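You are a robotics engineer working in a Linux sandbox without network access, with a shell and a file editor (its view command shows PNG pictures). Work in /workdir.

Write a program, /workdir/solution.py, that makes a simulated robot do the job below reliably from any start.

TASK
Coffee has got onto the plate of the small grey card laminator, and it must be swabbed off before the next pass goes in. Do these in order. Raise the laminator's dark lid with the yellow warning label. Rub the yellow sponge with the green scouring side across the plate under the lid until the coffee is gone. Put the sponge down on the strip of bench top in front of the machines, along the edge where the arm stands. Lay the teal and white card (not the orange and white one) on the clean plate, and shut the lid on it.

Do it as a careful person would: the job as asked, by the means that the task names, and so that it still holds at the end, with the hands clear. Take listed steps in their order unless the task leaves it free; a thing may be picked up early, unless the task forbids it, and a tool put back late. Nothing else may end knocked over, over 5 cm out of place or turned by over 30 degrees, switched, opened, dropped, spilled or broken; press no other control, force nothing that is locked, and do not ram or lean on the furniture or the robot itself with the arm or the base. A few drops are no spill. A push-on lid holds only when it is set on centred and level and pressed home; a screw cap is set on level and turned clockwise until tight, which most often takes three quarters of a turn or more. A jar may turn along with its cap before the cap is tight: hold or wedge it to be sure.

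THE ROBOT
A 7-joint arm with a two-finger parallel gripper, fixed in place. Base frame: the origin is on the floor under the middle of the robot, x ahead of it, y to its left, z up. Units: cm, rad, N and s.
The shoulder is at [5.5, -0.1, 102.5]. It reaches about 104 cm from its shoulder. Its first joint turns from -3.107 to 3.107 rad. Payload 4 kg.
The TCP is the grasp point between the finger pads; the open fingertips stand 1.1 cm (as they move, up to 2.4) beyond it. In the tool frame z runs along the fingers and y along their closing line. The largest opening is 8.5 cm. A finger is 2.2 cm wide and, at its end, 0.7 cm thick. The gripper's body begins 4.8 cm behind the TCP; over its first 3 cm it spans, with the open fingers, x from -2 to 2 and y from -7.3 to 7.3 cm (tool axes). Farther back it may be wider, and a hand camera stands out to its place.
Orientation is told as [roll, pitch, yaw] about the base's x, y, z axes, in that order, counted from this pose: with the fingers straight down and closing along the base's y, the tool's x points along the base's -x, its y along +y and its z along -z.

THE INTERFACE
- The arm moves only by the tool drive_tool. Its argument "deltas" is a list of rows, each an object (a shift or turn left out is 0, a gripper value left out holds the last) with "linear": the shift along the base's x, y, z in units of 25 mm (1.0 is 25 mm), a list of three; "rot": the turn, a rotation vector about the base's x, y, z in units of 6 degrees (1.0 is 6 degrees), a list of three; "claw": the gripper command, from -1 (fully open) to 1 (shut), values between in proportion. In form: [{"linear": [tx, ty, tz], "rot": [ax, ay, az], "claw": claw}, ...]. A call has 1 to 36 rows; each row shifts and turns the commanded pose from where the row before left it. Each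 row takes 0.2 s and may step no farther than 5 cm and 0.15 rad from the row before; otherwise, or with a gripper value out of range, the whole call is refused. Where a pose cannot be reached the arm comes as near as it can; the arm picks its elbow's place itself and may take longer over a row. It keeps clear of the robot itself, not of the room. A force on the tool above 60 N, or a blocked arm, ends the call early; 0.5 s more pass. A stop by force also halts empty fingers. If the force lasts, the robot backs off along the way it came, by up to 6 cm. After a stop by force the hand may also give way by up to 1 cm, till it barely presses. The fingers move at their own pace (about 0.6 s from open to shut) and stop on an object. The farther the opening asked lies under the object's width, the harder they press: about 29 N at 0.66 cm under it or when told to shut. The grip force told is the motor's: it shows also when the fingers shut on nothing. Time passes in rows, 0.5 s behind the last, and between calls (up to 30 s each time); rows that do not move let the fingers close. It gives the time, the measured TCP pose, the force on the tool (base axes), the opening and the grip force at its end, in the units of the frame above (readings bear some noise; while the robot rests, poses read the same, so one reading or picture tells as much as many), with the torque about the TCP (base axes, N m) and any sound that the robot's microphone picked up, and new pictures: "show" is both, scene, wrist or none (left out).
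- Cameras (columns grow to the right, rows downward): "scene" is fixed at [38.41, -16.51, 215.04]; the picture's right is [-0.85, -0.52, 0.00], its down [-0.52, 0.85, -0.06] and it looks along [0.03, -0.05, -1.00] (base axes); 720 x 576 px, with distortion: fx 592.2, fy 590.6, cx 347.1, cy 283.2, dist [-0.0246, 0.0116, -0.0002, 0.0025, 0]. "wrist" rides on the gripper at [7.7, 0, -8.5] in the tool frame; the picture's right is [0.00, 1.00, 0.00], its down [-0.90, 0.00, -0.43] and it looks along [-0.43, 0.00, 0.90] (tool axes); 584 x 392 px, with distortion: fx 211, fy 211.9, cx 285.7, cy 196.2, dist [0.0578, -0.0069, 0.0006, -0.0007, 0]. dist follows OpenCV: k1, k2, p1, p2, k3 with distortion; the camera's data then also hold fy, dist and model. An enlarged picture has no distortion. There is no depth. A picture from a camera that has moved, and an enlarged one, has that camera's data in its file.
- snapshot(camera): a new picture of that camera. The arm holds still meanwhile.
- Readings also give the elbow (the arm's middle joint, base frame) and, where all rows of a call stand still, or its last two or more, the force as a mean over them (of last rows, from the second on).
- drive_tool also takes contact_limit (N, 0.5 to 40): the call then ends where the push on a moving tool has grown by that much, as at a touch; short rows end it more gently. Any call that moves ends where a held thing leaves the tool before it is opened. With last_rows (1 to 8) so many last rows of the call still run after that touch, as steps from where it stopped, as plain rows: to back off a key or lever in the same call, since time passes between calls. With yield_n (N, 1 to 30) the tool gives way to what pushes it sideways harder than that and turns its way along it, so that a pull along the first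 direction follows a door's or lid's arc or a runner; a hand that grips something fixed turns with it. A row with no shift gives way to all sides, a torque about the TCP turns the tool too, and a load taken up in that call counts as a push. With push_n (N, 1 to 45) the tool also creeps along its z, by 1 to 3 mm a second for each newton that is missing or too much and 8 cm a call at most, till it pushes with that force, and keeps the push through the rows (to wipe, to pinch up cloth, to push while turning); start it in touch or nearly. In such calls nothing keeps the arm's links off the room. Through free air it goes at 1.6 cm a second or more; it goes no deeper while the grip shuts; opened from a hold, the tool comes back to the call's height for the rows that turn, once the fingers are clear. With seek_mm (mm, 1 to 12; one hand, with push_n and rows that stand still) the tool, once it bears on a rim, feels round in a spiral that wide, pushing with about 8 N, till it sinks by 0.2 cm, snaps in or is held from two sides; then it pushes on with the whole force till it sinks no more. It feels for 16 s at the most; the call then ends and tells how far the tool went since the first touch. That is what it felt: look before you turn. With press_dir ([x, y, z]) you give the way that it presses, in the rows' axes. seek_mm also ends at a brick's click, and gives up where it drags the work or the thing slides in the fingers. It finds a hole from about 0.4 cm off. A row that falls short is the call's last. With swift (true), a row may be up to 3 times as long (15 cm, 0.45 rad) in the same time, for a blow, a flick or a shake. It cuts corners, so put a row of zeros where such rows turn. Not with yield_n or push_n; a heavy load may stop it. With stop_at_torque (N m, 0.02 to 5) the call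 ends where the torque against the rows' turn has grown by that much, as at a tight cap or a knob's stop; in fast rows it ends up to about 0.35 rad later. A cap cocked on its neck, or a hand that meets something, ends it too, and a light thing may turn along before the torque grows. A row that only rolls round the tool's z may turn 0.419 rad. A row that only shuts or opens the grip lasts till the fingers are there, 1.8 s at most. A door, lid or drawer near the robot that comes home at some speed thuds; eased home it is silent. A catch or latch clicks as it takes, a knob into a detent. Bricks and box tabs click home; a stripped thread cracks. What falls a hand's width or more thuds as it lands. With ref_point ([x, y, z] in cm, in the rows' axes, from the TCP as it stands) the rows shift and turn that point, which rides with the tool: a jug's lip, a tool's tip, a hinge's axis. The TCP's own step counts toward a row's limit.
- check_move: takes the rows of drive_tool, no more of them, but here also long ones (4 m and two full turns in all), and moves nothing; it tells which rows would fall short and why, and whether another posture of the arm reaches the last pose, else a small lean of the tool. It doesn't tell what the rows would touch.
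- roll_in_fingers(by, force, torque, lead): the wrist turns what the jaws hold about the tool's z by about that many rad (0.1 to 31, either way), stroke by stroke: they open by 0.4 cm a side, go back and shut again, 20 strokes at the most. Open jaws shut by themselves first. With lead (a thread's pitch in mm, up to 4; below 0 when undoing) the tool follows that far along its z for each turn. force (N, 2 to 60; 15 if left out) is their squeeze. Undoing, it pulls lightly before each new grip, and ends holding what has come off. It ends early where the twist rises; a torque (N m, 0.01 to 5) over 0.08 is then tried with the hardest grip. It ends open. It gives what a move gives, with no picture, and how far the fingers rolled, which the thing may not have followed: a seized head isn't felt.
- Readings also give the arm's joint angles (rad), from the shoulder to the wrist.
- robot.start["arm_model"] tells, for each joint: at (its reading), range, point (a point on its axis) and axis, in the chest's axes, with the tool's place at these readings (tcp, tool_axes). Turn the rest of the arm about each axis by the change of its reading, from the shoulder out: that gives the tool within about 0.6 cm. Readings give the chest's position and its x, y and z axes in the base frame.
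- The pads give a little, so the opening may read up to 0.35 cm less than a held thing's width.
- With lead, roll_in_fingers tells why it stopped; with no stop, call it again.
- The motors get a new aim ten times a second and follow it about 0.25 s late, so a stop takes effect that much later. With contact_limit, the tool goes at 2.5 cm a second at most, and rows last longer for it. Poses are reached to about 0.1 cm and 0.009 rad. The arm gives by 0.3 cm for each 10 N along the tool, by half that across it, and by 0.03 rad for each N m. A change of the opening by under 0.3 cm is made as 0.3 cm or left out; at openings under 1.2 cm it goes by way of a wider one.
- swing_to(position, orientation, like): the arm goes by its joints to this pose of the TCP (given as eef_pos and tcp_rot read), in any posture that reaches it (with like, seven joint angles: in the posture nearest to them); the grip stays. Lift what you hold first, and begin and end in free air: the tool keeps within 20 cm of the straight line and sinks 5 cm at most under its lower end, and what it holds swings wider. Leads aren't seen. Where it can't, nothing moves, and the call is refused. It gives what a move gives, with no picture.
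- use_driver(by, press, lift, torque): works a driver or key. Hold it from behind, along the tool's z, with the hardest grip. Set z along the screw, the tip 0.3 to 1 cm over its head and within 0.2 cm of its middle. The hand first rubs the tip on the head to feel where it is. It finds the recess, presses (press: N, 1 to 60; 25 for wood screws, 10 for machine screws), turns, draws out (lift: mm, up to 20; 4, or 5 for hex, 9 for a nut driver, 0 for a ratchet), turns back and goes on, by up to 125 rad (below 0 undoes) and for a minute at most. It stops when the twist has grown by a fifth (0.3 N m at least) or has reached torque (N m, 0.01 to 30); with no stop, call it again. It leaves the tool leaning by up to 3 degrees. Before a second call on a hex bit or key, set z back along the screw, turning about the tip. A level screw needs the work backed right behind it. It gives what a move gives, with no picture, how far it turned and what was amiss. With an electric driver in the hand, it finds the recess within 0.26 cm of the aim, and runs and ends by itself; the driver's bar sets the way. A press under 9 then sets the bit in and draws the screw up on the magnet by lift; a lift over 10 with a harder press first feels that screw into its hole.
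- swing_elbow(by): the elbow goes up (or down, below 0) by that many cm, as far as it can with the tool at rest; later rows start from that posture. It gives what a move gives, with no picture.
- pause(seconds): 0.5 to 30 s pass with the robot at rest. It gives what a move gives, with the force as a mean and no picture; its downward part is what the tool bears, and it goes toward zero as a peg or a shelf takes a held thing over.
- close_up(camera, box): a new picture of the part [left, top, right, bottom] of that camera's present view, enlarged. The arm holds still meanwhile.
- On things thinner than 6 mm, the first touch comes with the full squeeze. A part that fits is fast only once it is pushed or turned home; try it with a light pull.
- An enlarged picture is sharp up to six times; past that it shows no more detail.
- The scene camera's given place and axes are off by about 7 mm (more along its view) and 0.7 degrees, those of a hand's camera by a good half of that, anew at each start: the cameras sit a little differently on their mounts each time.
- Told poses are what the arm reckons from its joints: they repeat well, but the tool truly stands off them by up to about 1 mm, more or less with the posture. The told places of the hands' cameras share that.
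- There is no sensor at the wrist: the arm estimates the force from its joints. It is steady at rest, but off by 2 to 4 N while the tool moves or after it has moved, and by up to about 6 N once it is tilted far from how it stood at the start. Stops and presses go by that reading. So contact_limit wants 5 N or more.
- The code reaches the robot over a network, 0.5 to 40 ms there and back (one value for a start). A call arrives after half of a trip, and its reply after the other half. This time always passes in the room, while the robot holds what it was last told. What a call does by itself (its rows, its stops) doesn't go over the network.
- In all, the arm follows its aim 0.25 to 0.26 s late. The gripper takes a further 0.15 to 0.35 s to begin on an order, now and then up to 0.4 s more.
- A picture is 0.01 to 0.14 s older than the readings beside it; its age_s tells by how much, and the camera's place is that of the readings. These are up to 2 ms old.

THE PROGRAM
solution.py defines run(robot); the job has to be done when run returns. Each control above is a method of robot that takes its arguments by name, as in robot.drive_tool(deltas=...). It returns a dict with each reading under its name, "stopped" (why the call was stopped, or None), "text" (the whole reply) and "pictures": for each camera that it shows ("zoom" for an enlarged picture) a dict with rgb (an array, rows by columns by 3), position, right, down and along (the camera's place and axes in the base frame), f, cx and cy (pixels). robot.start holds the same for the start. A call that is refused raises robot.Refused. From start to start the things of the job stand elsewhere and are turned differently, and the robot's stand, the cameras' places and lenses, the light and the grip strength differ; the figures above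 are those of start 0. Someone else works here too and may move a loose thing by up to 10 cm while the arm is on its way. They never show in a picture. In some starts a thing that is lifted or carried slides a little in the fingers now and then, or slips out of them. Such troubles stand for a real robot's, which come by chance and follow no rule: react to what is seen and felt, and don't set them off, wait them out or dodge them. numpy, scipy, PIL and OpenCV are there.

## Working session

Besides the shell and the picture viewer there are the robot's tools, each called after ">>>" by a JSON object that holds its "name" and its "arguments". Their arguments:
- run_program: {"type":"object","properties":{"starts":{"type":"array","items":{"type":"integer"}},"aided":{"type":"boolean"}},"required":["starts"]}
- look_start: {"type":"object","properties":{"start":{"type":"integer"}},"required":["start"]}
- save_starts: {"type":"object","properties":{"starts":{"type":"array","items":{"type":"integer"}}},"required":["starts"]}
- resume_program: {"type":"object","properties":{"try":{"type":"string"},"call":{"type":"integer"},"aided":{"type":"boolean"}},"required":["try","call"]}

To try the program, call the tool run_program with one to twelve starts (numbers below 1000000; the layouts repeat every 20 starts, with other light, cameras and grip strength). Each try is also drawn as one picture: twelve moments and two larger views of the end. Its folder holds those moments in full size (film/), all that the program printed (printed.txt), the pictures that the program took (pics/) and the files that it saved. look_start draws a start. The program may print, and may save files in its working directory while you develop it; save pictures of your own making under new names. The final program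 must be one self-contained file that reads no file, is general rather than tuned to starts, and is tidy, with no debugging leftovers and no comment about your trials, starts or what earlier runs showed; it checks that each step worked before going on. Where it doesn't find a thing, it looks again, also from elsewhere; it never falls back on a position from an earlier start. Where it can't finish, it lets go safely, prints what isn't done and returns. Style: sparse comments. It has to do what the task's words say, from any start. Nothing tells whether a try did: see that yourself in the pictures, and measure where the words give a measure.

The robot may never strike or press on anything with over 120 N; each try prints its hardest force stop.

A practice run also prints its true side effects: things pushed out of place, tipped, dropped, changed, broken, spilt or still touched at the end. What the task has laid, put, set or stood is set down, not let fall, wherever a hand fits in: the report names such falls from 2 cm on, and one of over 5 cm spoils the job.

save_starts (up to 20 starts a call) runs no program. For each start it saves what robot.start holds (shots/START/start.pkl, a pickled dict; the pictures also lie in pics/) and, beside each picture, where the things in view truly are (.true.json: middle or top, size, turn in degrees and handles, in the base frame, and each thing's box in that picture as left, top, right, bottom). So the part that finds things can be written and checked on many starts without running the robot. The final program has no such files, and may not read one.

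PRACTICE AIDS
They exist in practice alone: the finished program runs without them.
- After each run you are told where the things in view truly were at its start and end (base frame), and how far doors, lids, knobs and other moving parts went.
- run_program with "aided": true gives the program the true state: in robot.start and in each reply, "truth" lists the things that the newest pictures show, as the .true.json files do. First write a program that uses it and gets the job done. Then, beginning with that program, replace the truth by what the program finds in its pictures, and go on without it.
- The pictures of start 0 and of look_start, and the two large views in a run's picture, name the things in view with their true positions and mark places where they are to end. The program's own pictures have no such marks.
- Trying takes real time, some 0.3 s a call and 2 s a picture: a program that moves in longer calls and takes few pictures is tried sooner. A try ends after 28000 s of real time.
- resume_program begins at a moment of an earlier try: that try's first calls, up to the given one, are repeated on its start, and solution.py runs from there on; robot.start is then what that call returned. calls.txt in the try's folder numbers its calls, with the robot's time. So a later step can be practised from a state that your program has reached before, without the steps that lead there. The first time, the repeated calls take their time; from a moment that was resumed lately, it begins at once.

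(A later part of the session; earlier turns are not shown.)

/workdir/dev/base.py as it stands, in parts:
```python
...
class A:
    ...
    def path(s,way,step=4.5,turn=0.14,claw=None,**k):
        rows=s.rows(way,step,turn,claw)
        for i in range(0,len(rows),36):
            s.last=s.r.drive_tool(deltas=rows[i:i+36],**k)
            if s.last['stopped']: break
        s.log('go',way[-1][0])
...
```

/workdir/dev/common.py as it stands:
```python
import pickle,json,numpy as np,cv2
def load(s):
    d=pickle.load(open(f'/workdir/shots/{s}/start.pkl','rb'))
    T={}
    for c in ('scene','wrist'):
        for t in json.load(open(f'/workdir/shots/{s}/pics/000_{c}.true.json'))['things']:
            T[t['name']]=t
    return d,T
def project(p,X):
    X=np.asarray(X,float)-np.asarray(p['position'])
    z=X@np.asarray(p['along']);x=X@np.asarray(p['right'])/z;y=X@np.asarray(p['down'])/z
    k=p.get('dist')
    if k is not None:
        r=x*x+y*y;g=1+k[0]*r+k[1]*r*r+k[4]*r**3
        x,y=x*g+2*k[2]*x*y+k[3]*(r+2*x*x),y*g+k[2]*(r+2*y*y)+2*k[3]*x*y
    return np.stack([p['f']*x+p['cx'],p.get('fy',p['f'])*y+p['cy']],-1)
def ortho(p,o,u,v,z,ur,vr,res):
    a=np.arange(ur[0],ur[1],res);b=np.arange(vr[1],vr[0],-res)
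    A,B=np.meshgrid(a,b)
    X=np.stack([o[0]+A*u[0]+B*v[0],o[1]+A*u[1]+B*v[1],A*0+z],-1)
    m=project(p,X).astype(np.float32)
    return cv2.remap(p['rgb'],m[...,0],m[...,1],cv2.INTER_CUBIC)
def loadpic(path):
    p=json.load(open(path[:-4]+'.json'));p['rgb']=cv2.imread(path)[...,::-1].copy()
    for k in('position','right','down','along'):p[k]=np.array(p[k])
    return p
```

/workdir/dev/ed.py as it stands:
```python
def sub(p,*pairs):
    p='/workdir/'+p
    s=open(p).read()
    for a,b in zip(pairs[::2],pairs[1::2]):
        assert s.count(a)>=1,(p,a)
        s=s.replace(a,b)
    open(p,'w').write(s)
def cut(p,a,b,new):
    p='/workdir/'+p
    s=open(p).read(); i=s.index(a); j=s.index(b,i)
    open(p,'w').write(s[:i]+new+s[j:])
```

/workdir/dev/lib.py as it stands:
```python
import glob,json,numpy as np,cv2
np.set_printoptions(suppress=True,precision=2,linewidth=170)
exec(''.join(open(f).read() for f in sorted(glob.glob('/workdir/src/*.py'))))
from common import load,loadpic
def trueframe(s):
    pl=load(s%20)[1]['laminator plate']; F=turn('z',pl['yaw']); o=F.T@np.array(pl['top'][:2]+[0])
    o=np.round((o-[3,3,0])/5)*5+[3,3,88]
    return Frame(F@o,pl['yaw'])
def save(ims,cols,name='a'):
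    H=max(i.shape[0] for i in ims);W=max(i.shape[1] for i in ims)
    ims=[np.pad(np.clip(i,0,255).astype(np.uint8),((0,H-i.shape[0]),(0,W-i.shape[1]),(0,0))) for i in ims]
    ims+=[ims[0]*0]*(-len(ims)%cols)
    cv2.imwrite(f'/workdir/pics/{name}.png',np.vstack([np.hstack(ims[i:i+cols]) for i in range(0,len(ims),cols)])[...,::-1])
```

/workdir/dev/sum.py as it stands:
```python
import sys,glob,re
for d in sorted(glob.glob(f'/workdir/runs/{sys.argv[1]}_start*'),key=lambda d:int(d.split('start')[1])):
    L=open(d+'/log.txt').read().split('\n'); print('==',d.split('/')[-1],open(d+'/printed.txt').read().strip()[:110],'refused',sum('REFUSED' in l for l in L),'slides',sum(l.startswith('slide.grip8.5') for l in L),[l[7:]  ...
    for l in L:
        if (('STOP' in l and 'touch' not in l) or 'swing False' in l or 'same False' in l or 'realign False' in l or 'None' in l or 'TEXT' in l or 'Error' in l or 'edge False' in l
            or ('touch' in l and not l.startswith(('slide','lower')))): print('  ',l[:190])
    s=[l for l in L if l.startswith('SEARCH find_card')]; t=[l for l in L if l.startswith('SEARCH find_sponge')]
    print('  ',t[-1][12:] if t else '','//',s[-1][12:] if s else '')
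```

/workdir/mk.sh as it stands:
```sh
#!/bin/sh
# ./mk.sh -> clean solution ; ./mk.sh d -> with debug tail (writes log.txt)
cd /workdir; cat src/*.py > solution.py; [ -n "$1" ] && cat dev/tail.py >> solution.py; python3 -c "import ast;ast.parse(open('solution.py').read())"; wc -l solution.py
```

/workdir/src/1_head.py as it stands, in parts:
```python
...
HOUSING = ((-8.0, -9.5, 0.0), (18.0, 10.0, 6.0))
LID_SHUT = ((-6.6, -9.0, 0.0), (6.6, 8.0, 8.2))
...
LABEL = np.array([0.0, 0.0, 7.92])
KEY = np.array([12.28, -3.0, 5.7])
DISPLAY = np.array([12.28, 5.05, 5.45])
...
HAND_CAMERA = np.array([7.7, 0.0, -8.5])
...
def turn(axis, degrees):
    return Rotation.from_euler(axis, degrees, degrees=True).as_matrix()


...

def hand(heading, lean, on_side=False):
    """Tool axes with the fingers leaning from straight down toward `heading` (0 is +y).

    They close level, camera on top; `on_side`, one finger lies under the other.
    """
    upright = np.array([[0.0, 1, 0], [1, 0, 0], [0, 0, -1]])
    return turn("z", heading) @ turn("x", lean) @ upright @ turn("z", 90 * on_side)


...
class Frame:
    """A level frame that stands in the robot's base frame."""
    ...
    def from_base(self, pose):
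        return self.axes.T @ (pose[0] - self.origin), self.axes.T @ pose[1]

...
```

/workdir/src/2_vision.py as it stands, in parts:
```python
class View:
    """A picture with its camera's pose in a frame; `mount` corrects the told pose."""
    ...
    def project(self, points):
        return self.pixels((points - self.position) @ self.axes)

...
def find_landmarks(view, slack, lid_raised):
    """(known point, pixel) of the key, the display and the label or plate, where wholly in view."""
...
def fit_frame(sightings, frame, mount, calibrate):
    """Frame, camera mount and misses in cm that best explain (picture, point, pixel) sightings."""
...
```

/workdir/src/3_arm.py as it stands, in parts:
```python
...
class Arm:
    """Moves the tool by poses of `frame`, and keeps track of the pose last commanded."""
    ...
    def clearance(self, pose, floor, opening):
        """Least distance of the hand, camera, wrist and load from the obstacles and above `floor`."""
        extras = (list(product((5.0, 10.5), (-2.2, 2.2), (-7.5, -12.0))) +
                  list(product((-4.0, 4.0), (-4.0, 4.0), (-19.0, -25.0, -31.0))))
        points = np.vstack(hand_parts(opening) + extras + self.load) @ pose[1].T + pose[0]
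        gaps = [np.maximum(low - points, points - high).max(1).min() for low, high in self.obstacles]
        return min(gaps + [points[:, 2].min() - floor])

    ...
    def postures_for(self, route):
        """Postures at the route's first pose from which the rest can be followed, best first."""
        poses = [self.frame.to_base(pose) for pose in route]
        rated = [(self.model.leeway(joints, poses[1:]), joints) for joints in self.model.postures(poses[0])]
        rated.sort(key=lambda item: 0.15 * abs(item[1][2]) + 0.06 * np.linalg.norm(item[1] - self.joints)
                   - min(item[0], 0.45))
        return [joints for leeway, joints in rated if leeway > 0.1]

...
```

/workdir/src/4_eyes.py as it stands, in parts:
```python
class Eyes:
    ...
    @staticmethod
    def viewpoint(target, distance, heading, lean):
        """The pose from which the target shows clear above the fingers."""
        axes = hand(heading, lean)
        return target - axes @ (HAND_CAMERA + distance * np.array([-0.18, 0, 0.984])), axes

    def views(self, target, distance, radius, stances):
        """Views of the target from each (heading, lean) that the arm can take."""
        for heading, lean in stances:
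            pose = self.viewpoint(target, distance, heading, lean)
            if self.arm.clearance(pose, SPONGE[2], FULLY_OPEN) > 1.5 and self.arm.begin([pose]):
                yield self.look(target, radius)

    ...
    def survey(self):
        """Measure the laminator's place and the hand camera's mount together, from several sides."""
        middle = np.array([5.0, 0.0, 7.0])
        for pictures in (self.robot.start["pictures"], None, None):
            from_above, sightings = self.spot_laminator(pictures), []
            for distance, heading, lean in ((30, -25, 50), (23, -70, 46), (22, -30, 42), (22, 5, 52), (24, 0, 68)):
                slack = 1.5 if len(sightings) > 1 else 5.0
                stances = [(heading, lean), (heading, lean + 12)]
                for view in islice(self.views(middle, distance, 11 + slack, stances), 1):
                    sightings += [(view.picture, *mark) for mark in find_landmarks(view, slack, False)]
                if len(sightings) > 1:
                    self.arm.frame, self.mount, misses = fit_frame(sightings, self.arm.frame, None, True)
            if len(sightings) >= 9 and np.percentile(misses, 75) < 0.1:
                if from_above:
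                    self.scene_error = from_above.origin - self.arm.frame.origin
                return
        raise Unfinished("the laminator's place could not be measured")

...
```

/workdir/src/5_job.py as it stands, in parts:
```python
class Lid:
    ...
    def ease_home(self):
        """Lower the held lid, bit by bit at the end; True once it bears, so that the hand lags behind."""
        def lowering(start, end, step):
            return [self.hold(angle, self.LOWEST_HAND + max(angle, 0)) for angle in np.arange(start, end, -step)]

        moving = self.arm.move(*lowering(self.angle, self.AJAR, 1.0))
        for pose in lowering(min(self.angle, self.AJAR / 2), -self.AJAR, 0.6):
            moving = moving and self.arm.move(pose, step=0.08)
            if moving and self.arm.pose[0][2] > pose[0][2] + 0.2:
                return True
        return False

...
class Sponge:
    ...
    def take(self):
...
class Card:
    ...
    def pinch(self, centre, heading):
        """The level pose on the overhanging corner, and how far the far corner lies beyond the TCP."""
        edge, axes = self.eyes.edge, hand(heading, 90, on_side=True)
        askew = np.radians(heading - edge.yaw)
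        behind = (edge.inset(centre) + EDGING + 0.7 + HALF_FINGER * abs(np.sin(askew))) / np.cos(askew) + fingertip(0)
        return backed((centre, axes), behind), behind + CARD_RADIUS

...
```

>>> {"name": "run_program", "arguments": {"starts": [4,12,14,17], "aided": true}}

```text
start 4: the program ran to its end; ended at 306 s after 174 calls; force stops 0; side effects: none; picture: runs/019_start4/film.png
truly, at the start (base frame, cm): card laminator hot lid middle [21.3, -75.0, 94.9], turned to -0.0 degrees (shut 0.0, open 95.0); sponge middle [17.7, -43.3, 89.6]; binding bench front top [68.9, 8.9, 88.0], turned -135.0 degrees; archive pass middle [10.2, -60.4, 88.0], turned 127.0 degrees; laminator plate top [21.2, -74.9, 93.5], turned -135.0 degrees; staple cartridge middle [29.4, -29.3, 88.9], turned -133.0 degrees
truly, at the end (base frame, cm): card laminator hot lid middle [21.3, -75.0, 94.9], turned to -0.0 degrees (shut 0.0, open 95.0); sponge middle [13.3, -46.7, 89.6]; binding bench front top [68.9, 8.9, 88.0], turned -135.0 degrees; laminator plate top [21.2, -74.9, 93.5], turned -135.0 degrees; card laminator power switch middle [6.3, -76.2, 91.0], slid to 0.0 (shut 0.0, open 1.2); shelf card middle [-8.8, -68.9, 88.0], turned -144.0 degrees; card laminator start key middle [10.5, -81.5, 93.8], slid to -0.0 (shut 0.0, open 0.2); card laminator middle [18.0, -78.8, 91.8], turned -135.0 degrees; staple cartridge middle [29.4, -29.3, 88.9], turned -133.0 degrees
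truly, parts that move: card laminator hot lid turns from 0 (shut) to 95 (open) degrees: -0 at the start, -0 to 93.4 on the way, -0 at the end; card laminator power switch slides from 0 (shut) to 12 (open) mm: 0 at the start, 0 to 0 on the way, 0 at the end; card laminator start key slides from 0 (shut) to 2 (open) mm: -0 at the start, -0 to -0 on the way, -0 at the end; cover drawer slides from 0 (shut) to 343 (open) mm: 0 at the start, 0 to 0 on the way, 0 at the end; electric stapler magazine cover turns from 0 (shut) to 95 (open) degrees: -0 at the start, -0 to -0 on the way, -0 at the end; pencil drawer slides from 0 (shut) to 343 (open) mm: 0 at the start, 0 to 0 on the way, 0 at the end; electric stapler staple key slides from 0 (shut) to 2 (open) mm: -0 at the start, -0 to -0 on the way, -0 at the end
The job is done.

start 12: the program ran to its end; ended at 365 s after 203 calls; force stops 0; side effects: none; picture: runs/019_start12/film.png
truly, at the start (base frame, cm): card laminator hot lid middle [63.1, -43.0, 94.9], turned to -0.0 degrees (shut 0.0, open 95.0); sponge middle [33.6, -13.8, 89.6]; binding bench front top [37.5, 50.0, 88.0], turned -90.0 degrees; archive pass middle [32.8, -42.7, 88.0], turned -97.0 degrees; laminator plate top [63.0, -43.0, 93.5], turned -90.0 degrees
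truly, at the end (base frame, cm): card laminator hot lid middle [63.1, -43.0, 94.9], turned to -0.0 degrees (shut 0.0, open 95.0); sponge middle [37.4, -29.1, 89.6]; binding bench front top [37.5, 50.0, 88.0], turned -90.0 degrees; laminator plate top [63.0, -43.0, 93.5], turned -90.0 degrees; card laminator power switch middle [53.3, -54.4, 91.0], slid to 0.0 (shut 0.0, open 1.2); shelf card middle [37.5, -60.0, 88.0], turned -99.0 degrees; card laminator start key middle [60.0, -55.2, 93.8], slid to -0.0 (shut 0.0, open 0.2); card laminator middle [63.5, -48.0, 91.8], turned -90.0 degrees; staple cartridge middle [36.5, -5.0, 88.9], turned -88.0 degrees
truly, parts that move: card laminator hot lid turns from 0 (shut) to 95 (open) degrees: -0 at the start, -0 to 92.2 on the way, -0 at the end; card laminator power switch slides from 0 (shut) to 12 (open) mm: 0 at the start, 0 to 0 on the way, 0 at the end; card laminator start key slides from 0 (shut) to 2 (open) mm: -0 at the start, -0 to -0 on the way, -0 at the end; cover drawer slides from 0 (shut) to 343 (open) mm: 0 at the start, 0 to 0 on the way, 0 at the end; electric stapler magazine cover turns from 0 (shut) to 95 (open) degrees: -0 at the start, -0 to -0 on the way, -0 at the end; pencil drawer slides from 0 (shut) to 343 (open) mm: 0 at the start, 0 to 0 on the way, 0 at the end; electric stapler staple key slides from 0 (shut) to 2 (open) mm: -0 at the start, -0 to -0 on the way, -0 at the end
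The job is done.

start 14: the program ran to its end; ended at 320 s after 186 calls; force stops 0; side effects: none; picture: runs/019_start14/film.png
truly, at the start (base frame, cm): card laminator hot lid middle [63.1, -38.0, 94.9], turned to -0.0 degrees (shut 0.0, open 95.0); sponge middle [40.4, -30.3, 89.6]; binding bench front top [37.5, 55.0, 88.0], turned -90.0 degrees; archive pass middle [39.8, -44.6, 88.0], turned -77.0 degrees; laminator plate top [63.0, -38.0, 93.5], turned -90.0 degrees; staple cartridge middle [36.5, 0.0, 88.9], turned -88.0 degrees; electric stapler staple key middle [67.0, 12.0, 100.8], slid to -0.0 (shut 0.0, open 0.2); electric stapler middle [62.0, 1.0, 94.2], turned -90.0 degrees
truly, at the end (base frame, cm): card laminator hot lid middle [63.1, -38.0, 94.9], turned to -0.0 degrees (shut 0.0, open 95.0); sponge middle [37.5, -23.8, 89.6]; binding bench front top [37.5, 55.0, 88.0], turned -90.0 degrees; laminator plate top [63.0, -38.0, 93.5], turned -90.0 degrees; card laminator power switch middle [53.3, -49.4, 91.0], slid to 0.0 (shut 0.0, open 1.2); shelf card middle [37.5, -55.0, 88.0], turned -99.0 degrees; card laminator start key middle [60.0, -50.2, 93.8], slid to -0.0 (shut 0.0, open 0.2); card laminator middle [63.5, -43.0, 91.8], turned -90.0 degrees; staple cartridge middle [36.5, 0.0, 88.9], turned -88.0 degrees
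truly, parts that move: card laminator hot lid turns from 0 (shut) to 95 (open) degrees: -0 at the start, -0 to 93.5 on the way, -0 at the end; electric stapler staple key slides from 0 (shut) to 2 (open) mm: -0 at the start, -0 to -0 on the way, -0 at the end; card laminator power switch slides from 0 (shut) to 12 (open) mm: 0 at the start, 0 to 0 on the way, 0 at the end; card laminator start key slides from 0 (shut) to 2 (open) mm: -0 at the start, -0 to -0 on the way, -0 at the end; cover drawer slides from 0 (shut) to 343 (open) mm: 0 at the start, 0 to 0 on the way, 0 at the end; electric stapler magazine cover turns from 0 (shut) to 95 (open) degrees: -0 at the start, -0 to -0 on the way, -0 at the end; pencil drawer slides from 0 (shut) to 343 (open) mm: 0 at the start, 0 to 0 on the way, 0 at the end
The job is done.

start 17: the program ran to its end; ended at 301 s after 173 calls; force stops 0; side effects: none; picture: runs/019_start17/film.png
truly, at the start (base frame, cm): card laminator hot lid middle [21.3, -68.0, 94.9], turned to -0.0 degrees (shut 0.0, open 95.0); sponge middle [14.2, -35.0, 89.6]; binding bench front top [68.9, 15.9, 88.0], turned -135.0 degrees; archive pass middle [5.7, -53.2, 88.0], turned 14.0 degrees; laminator plate top [21.2, -67.9, 93.5], turned -135.0 degrees; staple cartridge middle [29.3, -22.3, 88.9], turned -133.0 degrees; electric stapler staple key middle [59.4, -35.3, 100.8], slid to -0.0 (shut 0.0, open 0.2); electric stapler middle [48.1, -39.6, 94.2], turned -135.0 degrees
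truly, at the end (base frame, cm): card laminator hot lid middle [21.3, -67.9, 94.9], turned to -0.0 degrees (shut 0.0, open 95.0); sponge middle [13.2, -39.6, 89.6]; binding bench front top [68.9, 15.9, 88.0], turned -135.0 degrees; laminator plate top [21.2, -67.9, 93.5], turned -135.0 degrees; card laminator power switch middle [6.3, -69.1, 91.0], slid to 0.0 (shut 0.0, open 1.2); shelf card middle [-8.8, -61.9, 88.0], turned -144.0 degrees; card laminator start key middle [10.5, -74.4, 93.8], slid to -0.0 (shut 0.0, open 0.2); card laminator middle [18.0, -71.8, 91.8], turned -135.0 degrees; staple cartridge middle [29.3, -22.3, 88.9], turned -133.0 degrees
truly, parts that move: card laminator hot lid turns from 0 (shut) to 95 (open) degrees: -0 at the start, -0 to 93.7 on the way, -0 at the end; electric stapler staple key slides from 0 (shut) to 2 (open) mm: -0 at the start, -0 to -0 on the way, -0 at the end; card laminator power switch slides from 0 (shut) to 12 (open) mm: 0 at the start, 0 to 0 on the way, 0 at the end; card laminator start key slides from 0 (shut) to 2 (open) mm: -0 at the start, -0 to -0 on the way, -0 at the end; electric stapler magazine cover turns from 0 (shut) to 95 (open) degrees: -0 at the start, -0 to -0 on the way, -0 at the end; cover drawer slides from 0 (shut) to 343 (open) mm: 0 at the start, 0 to 0 on the way, 0 at the end; pencil drawer slides from 0 (shut) to 343 (open) mm: 0 at the start, 0 to 0 on the way, 0 at the end
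The job is done.
```

```bash
cd /workdir && python3 dev/sum.py 019; for s in 4 12 14 17; do grep 'ease_home\|LID' runs/019_start$s/log.txt | tail -5 | cut -c1-120; echo; done; sed -n '/SEARCH find_sponge/,/COFFEE/p' runs/018_start13/log.txt | cut -c1-150 | head -30
```

```text
== 019_start4 The job is done. refused 1 slides 2 ['0.000']
   sponge [-14.31 -25.8    3.2 ] -60.4 s0.92 | [-14.25 -25.67   1.68] 0.0 t91.2 // card [-0.    0.06  5.58] 0.0 s0.92 | [-0.02  0.07  5.58] 0.3 t0
== 019_start12 The job is done. refused 4 slides 3 ['0.000']
    swing False [-22.92 -33.97  18.89] q[-0.88 -0.18  0.04  1.98 -0.23  1.13  0.61] dq0.39 
   sponge [-13.55 -25.58   3.2 ] -59.0 s0.93 | [-13.84 -25.71   1.17] 0.0 t91.2 // card [-0.03  0.22  5.58] 0.0 s0.96 | [-0.29  0.17  5.07] 1.3 t0
== 019_start14 The job is done. refused 8 slides 2 ['0.000']
    swing False [ -4.88 -35.61  19.45] q[-0.97 -0.12  0.03  2.   -0.    0.78  0.42] dq0.28 
    swing False [-17.05 -30.87  13.  ] q[-0.98 -0.1   0.02  2.2  -0.5   0.81  1.  ] dq0.20 
   sponge [-14.17 -25.39   3.2 ] -60.0 s0.80 | [-14.22 -25.51   1.67] 0.0 t91.2 // card [ 0.11 -0.    5.58] -0.4 s0.97 | [ 0.21 -0.12  5.57] -0.1 t0
== 019_start17 The job is done. refused 0 slides 2 ['0.000']
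   sponge [-14.2  -25.79   3.2 ] -59.8 s0.90 | [-14.14 -25.7    1.72] 0.0 t91.2 // card [ 0.06 -0.17  5.58] -0.0 s0.94 | [ 0.11 -0.11  5.62] 0.2 t0
ease_home.move t289 [ 0.05 -8.6   8.05] e[0.05 0.06 0.01] F[-6.1  0.5  2.1] w7.0/21.8 | 1.0  
ease_home.move t290 [ 0.03 -8.59  7.86] e[ 0.03  0.07 -0.01] F[-7.7  0.3  1.6] w7.0/21.6 | 0.3  
ease_home.move t292 [ 0.04 -8.59  7.79] e[0.04 0.07 0.08] F[-2.4  1.3  2.7] w7.0/22.1 | -0.0  
ease_home.move t293 [ 0.04 -8.58  7.78] e[0.04 0.08 0.23] F[-4.9 -0.   5.3] w7.0/21.7 | -0.0  
LID -0.2999999999999976

ease_home.move t348 [ 0.   -8.68  7.77] e[ 0.   -0.02  0.07] F[-3.  -2.3  2. ] w6.99/25.7 | 0.8  
ease_home.move t349 [-0.01 -8.65  7.68] e[-0.01  0.    0.14] F[-2.2 -2.1  1.5] w6.99/25.3 | 0.4  
ease_home.move t350 [-0.01 -8.62  7.55] e[-0.01  0.02  0.17] F[-4.1 -0.5  2.7] w6.99/25.5 | -0.0  
ease_home.move t351 [-0.01 -8.58  7.54] e[-0.01  0.06  0.31] F[-4.3 -0.3  3.8] w6.99/25.3 | -0.0  
LID -1.6999999999999988

ease_home.move t301 [ 0.02 -8.67  7.93] e[ 0.02 -0.02  0.06] F[-0.3 -0.6 -0.7] w7.01/16.6 | 1.3  
ease_home.move t302 [ 0.02 -8.68  7.8 ] e[ 0.02 -0.03  0.1 ] F[-0.2 -1.4 -0.2] w7.01/16.7 | 0.8  
ease_home.move t303 [ 0.02 -8.66  7.65] e[ 0.02 -0.01  0.11] F[ 0.7 -0.7  0. ] w7.01/16.1 | 0.3  
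ease_home.move t304 [ 0.01 -8.66  7.59] e[ 0.01 -0.02  0.21] F[1.3 1.1 0.7] w7.01/17.1 | -0.0  
LID -0.09999999999999742

ease_home.move t284 [ 0.11 -8.66  7.72] e[ 0.11 -0.    0.02] F[5.1 1.2 2.1] w6.99/19.2 | 0.7  
ease_home.move t285 [ 0.1  -8.67  7.56] e[ 0.1  -0.01  0.02] F[6.1 0.7 2.3] w6.99/19.0 | 0.1  
ease_home.move t286 [ 0.1  -8.67  7.53] e[ 0.1  -0.02  0.14] F[5.2 0.8 3.9] w6.99/19.6 | -0.0  
ease_home.move t287 [ 0.1  -8.67  7.52] e[ 0.1  -0.03  0.29] F[3.4 0.4 6.1] w6.99/19.3 | -0.0  
LID 0.5000000000000031

SEARCH find_sponge [-17.68 -26.59   3.2 ] 54.1 s0.91 | [-17.55 -26.54   1.68] 0.0 t91.2
 swing True [-17.82 -26.81  10.81] q[-1.18  0.11  0.05  2.01  0.09  0.69 -0.25] dq0.05 
 same True [0.02 0.07 0.  ] 0.3 s0.92
take.move t89 [-17.8  -26.8    6.78] e[ 0.02 -0.01 -0.03] F[-0.6  2.3  0.6] w8.48/0.1 | [-17.55 -26.54   1.68] 0.0 t91.2  
take.move t91 [-17.84 -26.79   3.26] e[-0.02  0.   -0.05] F[-0.1 -0.9  0.3] w8.48/0.1 | [-17.55 -26.54   1.68] 0.0 t91.2  
take.grip4.4 t92 [-17.83 -26.75   3.5 ] e[-0.01  0.04  0.19] F[-1.5 -0.5  4. ] w4.69/6.1 | [-17.62 -26.47   1.68] 0.0 t91.2  
take.move t94 [-17.84 -26.84  10.81] e[-0.02 -0.05  0.  ] F[-0.6  1.  -0.3] w4.59/4.8 | [-17.55 -26.4    8.58] 0.0 t98.3  
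begin.move t99 [-48.69 -25.76  10.77] e[ 0.02 -0.04 -0.04] F[ 0.6  2.8 -0.3] w4.59/4.5 | [-48.24 -25.47   8.58] 0.0 t98.2  
set_down.move t100 [-48.57 -25.72   5.19] e[ 0.13  0.01 -0.12] F[1.4 1.6 0.8] w4.59/5.0 | [-48.1  -25.47   2.98] 0.0 t92.7  
lower.move STOP t103 [-48.59 -25.74   3.5 ] e[ 0.12 -0.01 -0.01] F[-1.   2.3  4.5] w4.65/6.7 | [-48.17 -25.54   1.68] 0.0 t91.2 stopped in row 13: tou
let_go.grip8.5 t104 [-48.6  -25.74   3.35] e[ 0.1  -0.01 -0.16] F[-1.3  1.1  0.2] w8.51/0.0 | [-48.24 -25.47   1.68] 0.0 t91.2  
let_go.move t106 [-48.5  -25.74   9.25] e[ 0.11 -0.01 -0.1 ] F[ 0.1  2.1 -1.4] w8.51/0.1 | [-48.24 -25.47   1.68] 0.0 t91.2  
take.grip8.5 t106 [-48.5  -25.74   9.19] e[ 0.11 -0.01 -0.16] F[ 0.1  2.1 -1.4] w8.51/0.0 | [-48.24 -25.47   1.68] 0.0 t91.2  
 swing True [-43.78 -33.23  10.33] q[-0.85 -0.15 -0.03  2.32  2.72 -0.64 -2.24] dq0.04 
 edge True [ -0.02 -31.15   0.  ] -0.04
SEARCH find_sponge [-48.13 -25.72   3.2 ] 30.0 s0.90 | [-48.24 -25.47   1.68] 0.0 t91.2
 swing True [-48.57 -26.    10.73] q[ 0.04  0.39 -0.    1.87  0.76  1.25 -2.26] dq0.00 
 same True [-0.22  0.22  0.  ] 0.2 s0.83
take.move t124 [-48.52 -25.97   6.71] e[ 0.02 -0.01 -0.02] F[ 0.9  3.7 -0.1] w8.51/0.0 | [-48.24 -25.47   1.68] 0.0 t91.2  
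take.move t127 [-48.53 -25.93   3.16] e[ 0.01  0.03 -0.07] F[-1.1  1.3  0.2] w8.51/0.1 | [-48.24 -25.47   1.68] 0.0 t91.2  
take.grip4.4 t128 [-48.63 -25.92   3.37] e[-0.09  0.04  0.14] F[-1.5  1.6  4.1] w4.69/6.8 | [-48.1  -25.61   1.68] 0.0 t91.2  
take.move t130 [-48.56 -26.03  10.73] e[-0.02 -0.07 -0.  ] F[-1.8  4.  -1.3] w4.65/4.8 | [-47.89 -25.68   8.68] 0.0 t98.4  
  via [-36.47 -23.26  12.7 ] LOAD
  via [-24.27 -20.56  12.69] LOAD
  via [-12.11 -17.85  12.67] LOAD
 swing True [ -0.01 -14.97  10.72] q[-1.69  0.51  0.04  1.67  2.13 -0.73 -1.5 ] dq0.04 
 realign True [ 24.79 -71.39  87.92] 224.87 | [ 0.07 -0.05  5.58] 0.1 t
rub.move t141 [ 0.04 -2.92 10.7 ] e[ 0.04  0.06 -0.03] F[2.2 1.2 0.1] w4.65/4.7 | [ 0.   -2.1   8.68] 0.0 t98.4  
rub.move t143 [ 0.01 -0.94 10.77] e[0.01 0.04 0.04] F[0.  0.  0.4] w4.65/4.7 | [-0.   -0.12  8.78] 0.0 t98.4  
lower.move t146 [ 0.04 -0.96  8.66] e[0.04 0.02 0.48] F[0.7 0.7 5.6] w4.69/6.4 | [ 0.07 -0.19  7.18] 0.0 t96.7  
```

View /workdir/runs/019_start12/film.png

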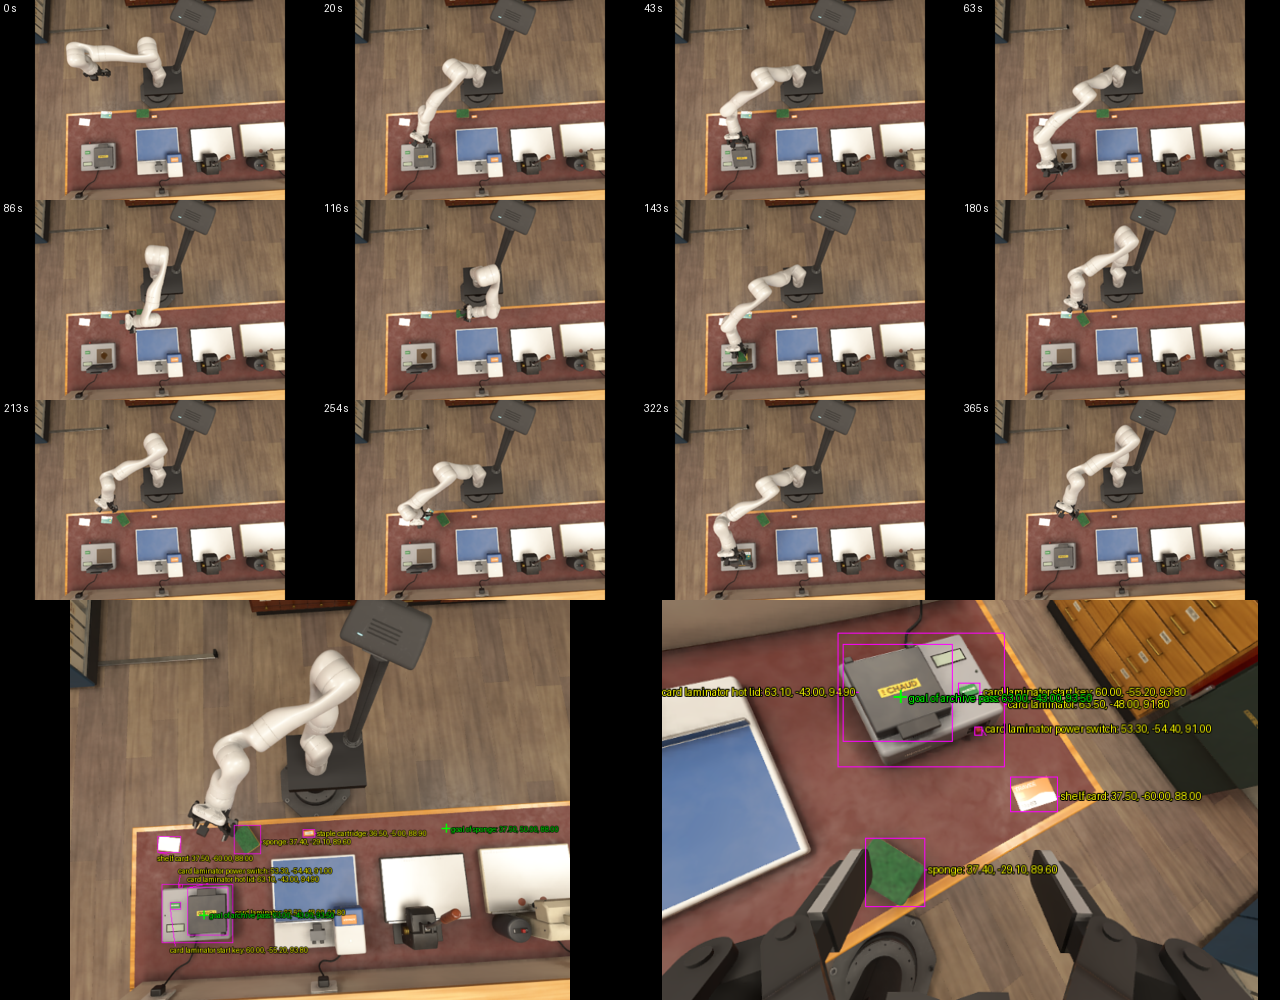

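```bash
cd /workdir && sed -i 's/pose\[0\]\[2\] + 0.2:/pose[0][2] + 0.3:/' src/5_job.py && cd dev && cat > t10.py <<'EOF'
from lib import *
import re,sys
for d in sys.argv[1:]:
    d='/workdir/runs/'+d
    s=int(d.split('start')[1]); T=trueframe(s)
    S=[]
    for f in sorted(glob.glob(d+'/pics/*_zoom.png'))[:5]:
        p=loadpic(f); v=View(p,T,np.zeros(6),8.5)
        S+=[(p,*m) for m in find_landmarks(v,2.5,False)]
    F,m,miss=fit_frame(S,T,None,True)
    print(d[-11:],len(S),T.from_base((F.origin,np.eye(3)))[0],round(F.yaw-T.yaw,2),m*[1,1,1,57,57,57]); print('   ',miss*10)
    print('   ',[round(s[0].get('age_s',0),2) for s in S[::3]])
EOF
python3 t10.py 019_start12 018_start12 019_start4 019_start14 016_start1 018_start3 017_start16; python3 mont.py a 3 380 $(ls ../runs/019_start12/pics/*_zoom.png | head -6) 2>&1 | tail -1; cat mont.py
```

```text
019_start12 14 [0.09 0.04 0.45] -0.31 [ 0.26 -0.5  -0.05  0.16  0.09  0.12]
    [0.07 0.04 0.37 0.07 0.22 0.21 0.09 0.29 0.37 0.3  0.16 0.22 0.37 0.41]
    [0.09, 0.08, 0.09, 0.09, 0.07]
018_start12 14 [0.09 0.04 0.34] -0.42 [ 0.27 -0.42  0.06  0.23  0.07  0.2 ]
    [0.23 0.07 0.4  0.24 0.32 0.1  0.11 0.18 0.38 0.68 0.33 0.23 0.34 0.2 ]
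    [0.07, 0.07, 0.08, 0.09, 0.07]
/019_start4 14 [-0.    0.04 -0.07] -0.34 [ 0.19  0.22 -0.4  -0.44 -0.46  0.15]
    [0.15 0.1  0.19 0.2  0.07 0.09 0.07 0.27 0.19 0.31 0.22 0.13 0.1  0.05]
    [0.09, 0.09, 0.1, 0.1, 0.11]
019_start14 14 [-0.    0.03 -0.07] 0.01 [-0.12  0.21 -0.09 -0.52 -0.57  0.29]
    [0.1  0.08 0.16 0.35 0.1  0.06 0.06 0.31 0.15 0.32 0.13 0.2  0.25 0.58]
    [0.09, 0.08, 0.09, 0.08, 0.09]
/016_start1 14 [-0.04 -0.26 -0.01] 0.31 [-0.17 -0.01 -0.91  0.02  0.52  0.09]
    [0.26 0.37 0.23 0.4  0.39 0.79 0.18 0.46 0.28 0.62 0.42 0.53 0.18 0.37]
    [0.12, 0.13, 0.13, 0.13, 0.12]
/018_start3 14 [ 0.   -0.05  0.08] -0.22 [-0.02 -0.07  0.72 -0.47  0.02  0.45]
    [0.05 0.1  0.15 0.09 0.16 0.14 0.09 0.21 0.06 0.12 0.05 0.09 0.1  0.06]
    [0.01, 0.04, 0.02, 0.04, 0.04]
017_start16 14 [ 0.08 -0.03 -0.01] -0.49 [ 0.27  0.37 -0.52  0.05 -0.27  0.58]
    [0.11 0.23 0.14 0.05 0.21 0.32 0.41 0.27 0.04 0.25 0.21 0.2  0.11 0.09]
    [0.02, 0.05, 0.05, 0.04, 0.04]
import sys,cv2,numpy as np
out,cols,h=sys.argv[1],int(sys.argv[2]),int(sys.argv[3])
ims=[]
for f in sys.argv[4:]:
    im=cv2.imread(f); im=cv2.resize(im,(int(im.shape[1]*h/im.shape[0]),h),interpolation=cv2.INTER_AREA if h<im.shape[0] else cv2.INTER_CUBIC)
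    parts=f.split('/'); lab=(parts[-3].split('_')[-1]+' ' if len(parts)>2 else '')+parts[-1][:-4]
    cv2.putText(im,lab,(4,14),0,0.45,(0,255,255),1); ims.append(im)
rows=[np.hstack(ims[i:i+cols]) for i in range(0,len(ims),cols)]
W=max(r.shape[1] for r in rows)
cv2.imwrite('/workdir/pics/'+out+'.png',np.vstack([np.pad(r,((0,0),(0,W-r.shape[1]),(0,0))) for r in rows]))
```

```bash
cd /workdir/dev && cat > t11.py <<'EOF'
from lib import *
cam=np.array([[0, -0.902, -0.431], [1, 0, 0], [0, -0.431, 0.902]])
mid=np.array([5,0,7.])
def vp(d,h,l,r):
    ax=hand(h,l)@turn('z',r)
    return mid-ax@(HAND_CAMERA+d*np.array([-0.18,0,0.984])),ax
rng=np.random.default_rng(0)
def sim(st,n=40):
    E=[]
    for _ in range(n):
        m=rng.normal(size=6)*[.25,.25,.45,.006,.006,.006]; S=[];F=Frame((0,0,0))
        for a in st:
            p,ax=vp(*a); A=ax@cam
            pic=dict(position=p+ax@HAND_CAMERA,right=A[:,0],down=A[:,1],along=A[:,2],f=600,cx=0,cy=0)
            v=View(pic,F,m+rng.normal(size=6)*[.05,.05,.05,.001,.001,.001])
            S+=[(pic,k,v.project(k+rng.normal(size=3)*.02)) for k in (KEY,DISPLAY,LABEL)]
        G,_,_=fit_frame(S,F,None,True); E.append([*G.origin,G.yaw])
    return np.std(E,0)
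sets={'now':[(30,-25,50,0),(23,-70,46,0),(22,-30,42,0),(22,5,52,0),(24,0,68,0)],
'a':[(30,-25,50,0),(23,-70,46,0),(22,-30,42,0),(22,5,52,80),(24,0,68,0)],
'b':[(30,-25,50,0),(23,-70,46,-70),(22,-30,42,0),(22,5,52,70),(24,0,68,0)],
'c':[(30,-25,50,0),(23,-70,46,0),(22,-30,35,-80),(22,-30,35,80),(22,5,52,0),(24,0,68,0)],
'd':[(30,-25,50,0),(23,-70,46,-80),(23,-70,46,0),(22,-30,42,0),(22,5,52,80),(24,0,68,0)],
'e':[(30,-25,50,0),(23,-60,42,-80),(22,-30,42,0),(22,-5,45,80),(22,5,52,0),(24,0,68,0)],
}
for k,st in sets.items(): print(k,sim(st))
for s in range(0,20,2):
    class R: start=load(s)[0]
    arm=Arm(R); arm.frame=trueframe(s); arm.obstacles=[HOUSING,LID_SHUT]; arm.reply=dict(arm.reply); arm.reply['joint angles']=[-1.5,.5,0,1.5,-.4,.5,.5]
    out=[]
    for a in [(23,-60,42,-80),(22,-5,45,80)]:
        p=vp(*a); q=arm.postures_for([p]); out.append((round(arm.clearance(p,3.2,8.5),1),q[0] if q else None))
    print(s,*out)
EOF
python3 t11.py
```

```text
now [0.09 0.08 0.29 0.46]
a [0.05 0.06 0.07 0.27]
b [0.08 0.1  0.05 0.23]
c [0.03 0.05 0.06 0.26]
d [0.05 0.06 0.04 0.26]
e [0.05 0.07 0.06 0.21]
0 (np.float64(4.7), array([-1.16,  0.48,  0.  ,  1.47,  0.7 ,  0.71,  0.29])) (np.float64(3.3), array([-1.62,  0.5 ,  0.  ,  1.52, -0.87,  0.68, -0.08]))
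2 (np.float64(4.7), array([-1.33,  0.58,  0.  ,  1.3 ,  0.54,  0.67,  0.57])) (np.float64(3.3), array([-1.74,  0.67,  0.  ,  1.21, -0.79,  0.86, -0.12]))
4 (np.float64(4.7), array([-1.25,  0.53,  0.  ,  1.39,  0.63,  0.68,  0.42])) (np.float64(3.3), array([-1.69,  0.58,  0.  ,  1.38, -0.83,  0.77, -0.09]))
6 (np.float64(4.7), array([-0.49,  0.5 ,  0.  ,  1.44,  0.63,  0.65,  0.44])) (np.float64(3.3), array([-0.94,  0.57,  0.  ,  1.4 , -0.85,  0.79, -0.05]))
8 (np.float64(4.7), array([-0.49,  0.5 ,  0.  ,  1.44,  0.63,  0.65,  0.44])) (np.float64(3.3), array([-0.94,  0.57,  0.  ,  1.4 , -0.84,  0.79, -0.05]))
10 (np.float64(4.7), array([-1.16,  0.48,  0.  ,  1.47,  0.7 ,  0.71,  0.29])) (np.float64(3.3), array([-1.62,  0.5 ,  0.  ,  1.52, -0.86,  0.68, -0.08]))
12 (np.float64(4.7), array([-0.54,  0.4 ,  0.  ,  1.6 ,  0.64,  0.57,  0.45])) (np.float64(3.3), array([-1.02,  0.51,  0.  ,  1.51, -0.89,  0.82,  0.07]))
14 (np.float64(4.7), array([-0.44,  0.35,  0.  ,  1.68,  0.73,  0.6 ,  0.29])) (np.float64(3.3), array([-0.96,  0.42,  0.  ,  1.65, -0.93,  0.74,  0.09]))
16 (np.float64(4.7), array([-1.21,  0.63,  0.  ,  1.21,  0.6 ,  0.77,  0.45])) (np.float64(3.3), array([-1.62,  0.66,  0.  ,  1.24, -0.76,  0.77, -0.22]))
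18 (np.float64(4.7), array([-1.33,  0.58,  0.  ,  1.3 ,  0.55,  0.67,  0.57])) (np.float64(3.3), array([-1.74,  0.67,  0.  ,  1.21, -0.79,  0.86, -0.12]))
```

```bash
cd /workdir && cat > /tmp/e6.py <<'EOF'
import sys; sys.path.insert(0,'/workdir/dev')
from ed import *
sub('src/1_head.py','def hand(heading, lean, on_side=False):','def hand(heading, lean, roll=0.0):',
'They close level, camera on top; `on_side`, one finger lies under the other.','They close level, camera on top; at a roll of 90, one finger lies under the other.',
'turn("z", 90 * on_side)','turn("z", roll)')
sub('src/5_job.py','on_side=True','roll=90')
sub('src/4_eyes.py','''    def viewpoint(target, distance, heading, lean):
        """The pose from which the target shows clear above the fingers."""
        axes = hand(heading, lean)
''','''    def viewpoint(target, distance, axes):
        """The pose from which the target shows clear of the fingers."""
''','''        """Views of the target from each (heading, lean) that the arm can take."""
        for heading, lean in stances:
            pose = self.viewpoint(target, distance, heading, lean)
''','''        """Views of the target from each of the hand's stances that the arm can take."""
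        for stance in stances:
            pose = self.viewpoint(target, distance, hand(*stance))
''',
'''            for distance, heading, lean in ((30, -25, 50), (23, -70, 46), (22, -30, 42), (22, 5, 52), (24, 0, 68)):
''','''            for distance, heading, lean, roll in ((30, -25, 50, 0), (23, -60, 42, -80), (22, -30, 42, 0),
                                                  (22, -5, 45, 80), (22, 5, 52, 0), (24, 0, 68, 0)):
''','[(heading, lean), (heading, lean + 12)]','[(heading, lean, roll), (heading, lean + 12, roll)]','len(sightings) >= 9','len(sightings) >= 10')
EOF
python3 /tmp/e6.py; ./mk.sh d
```

```text
1259 solution.py
```

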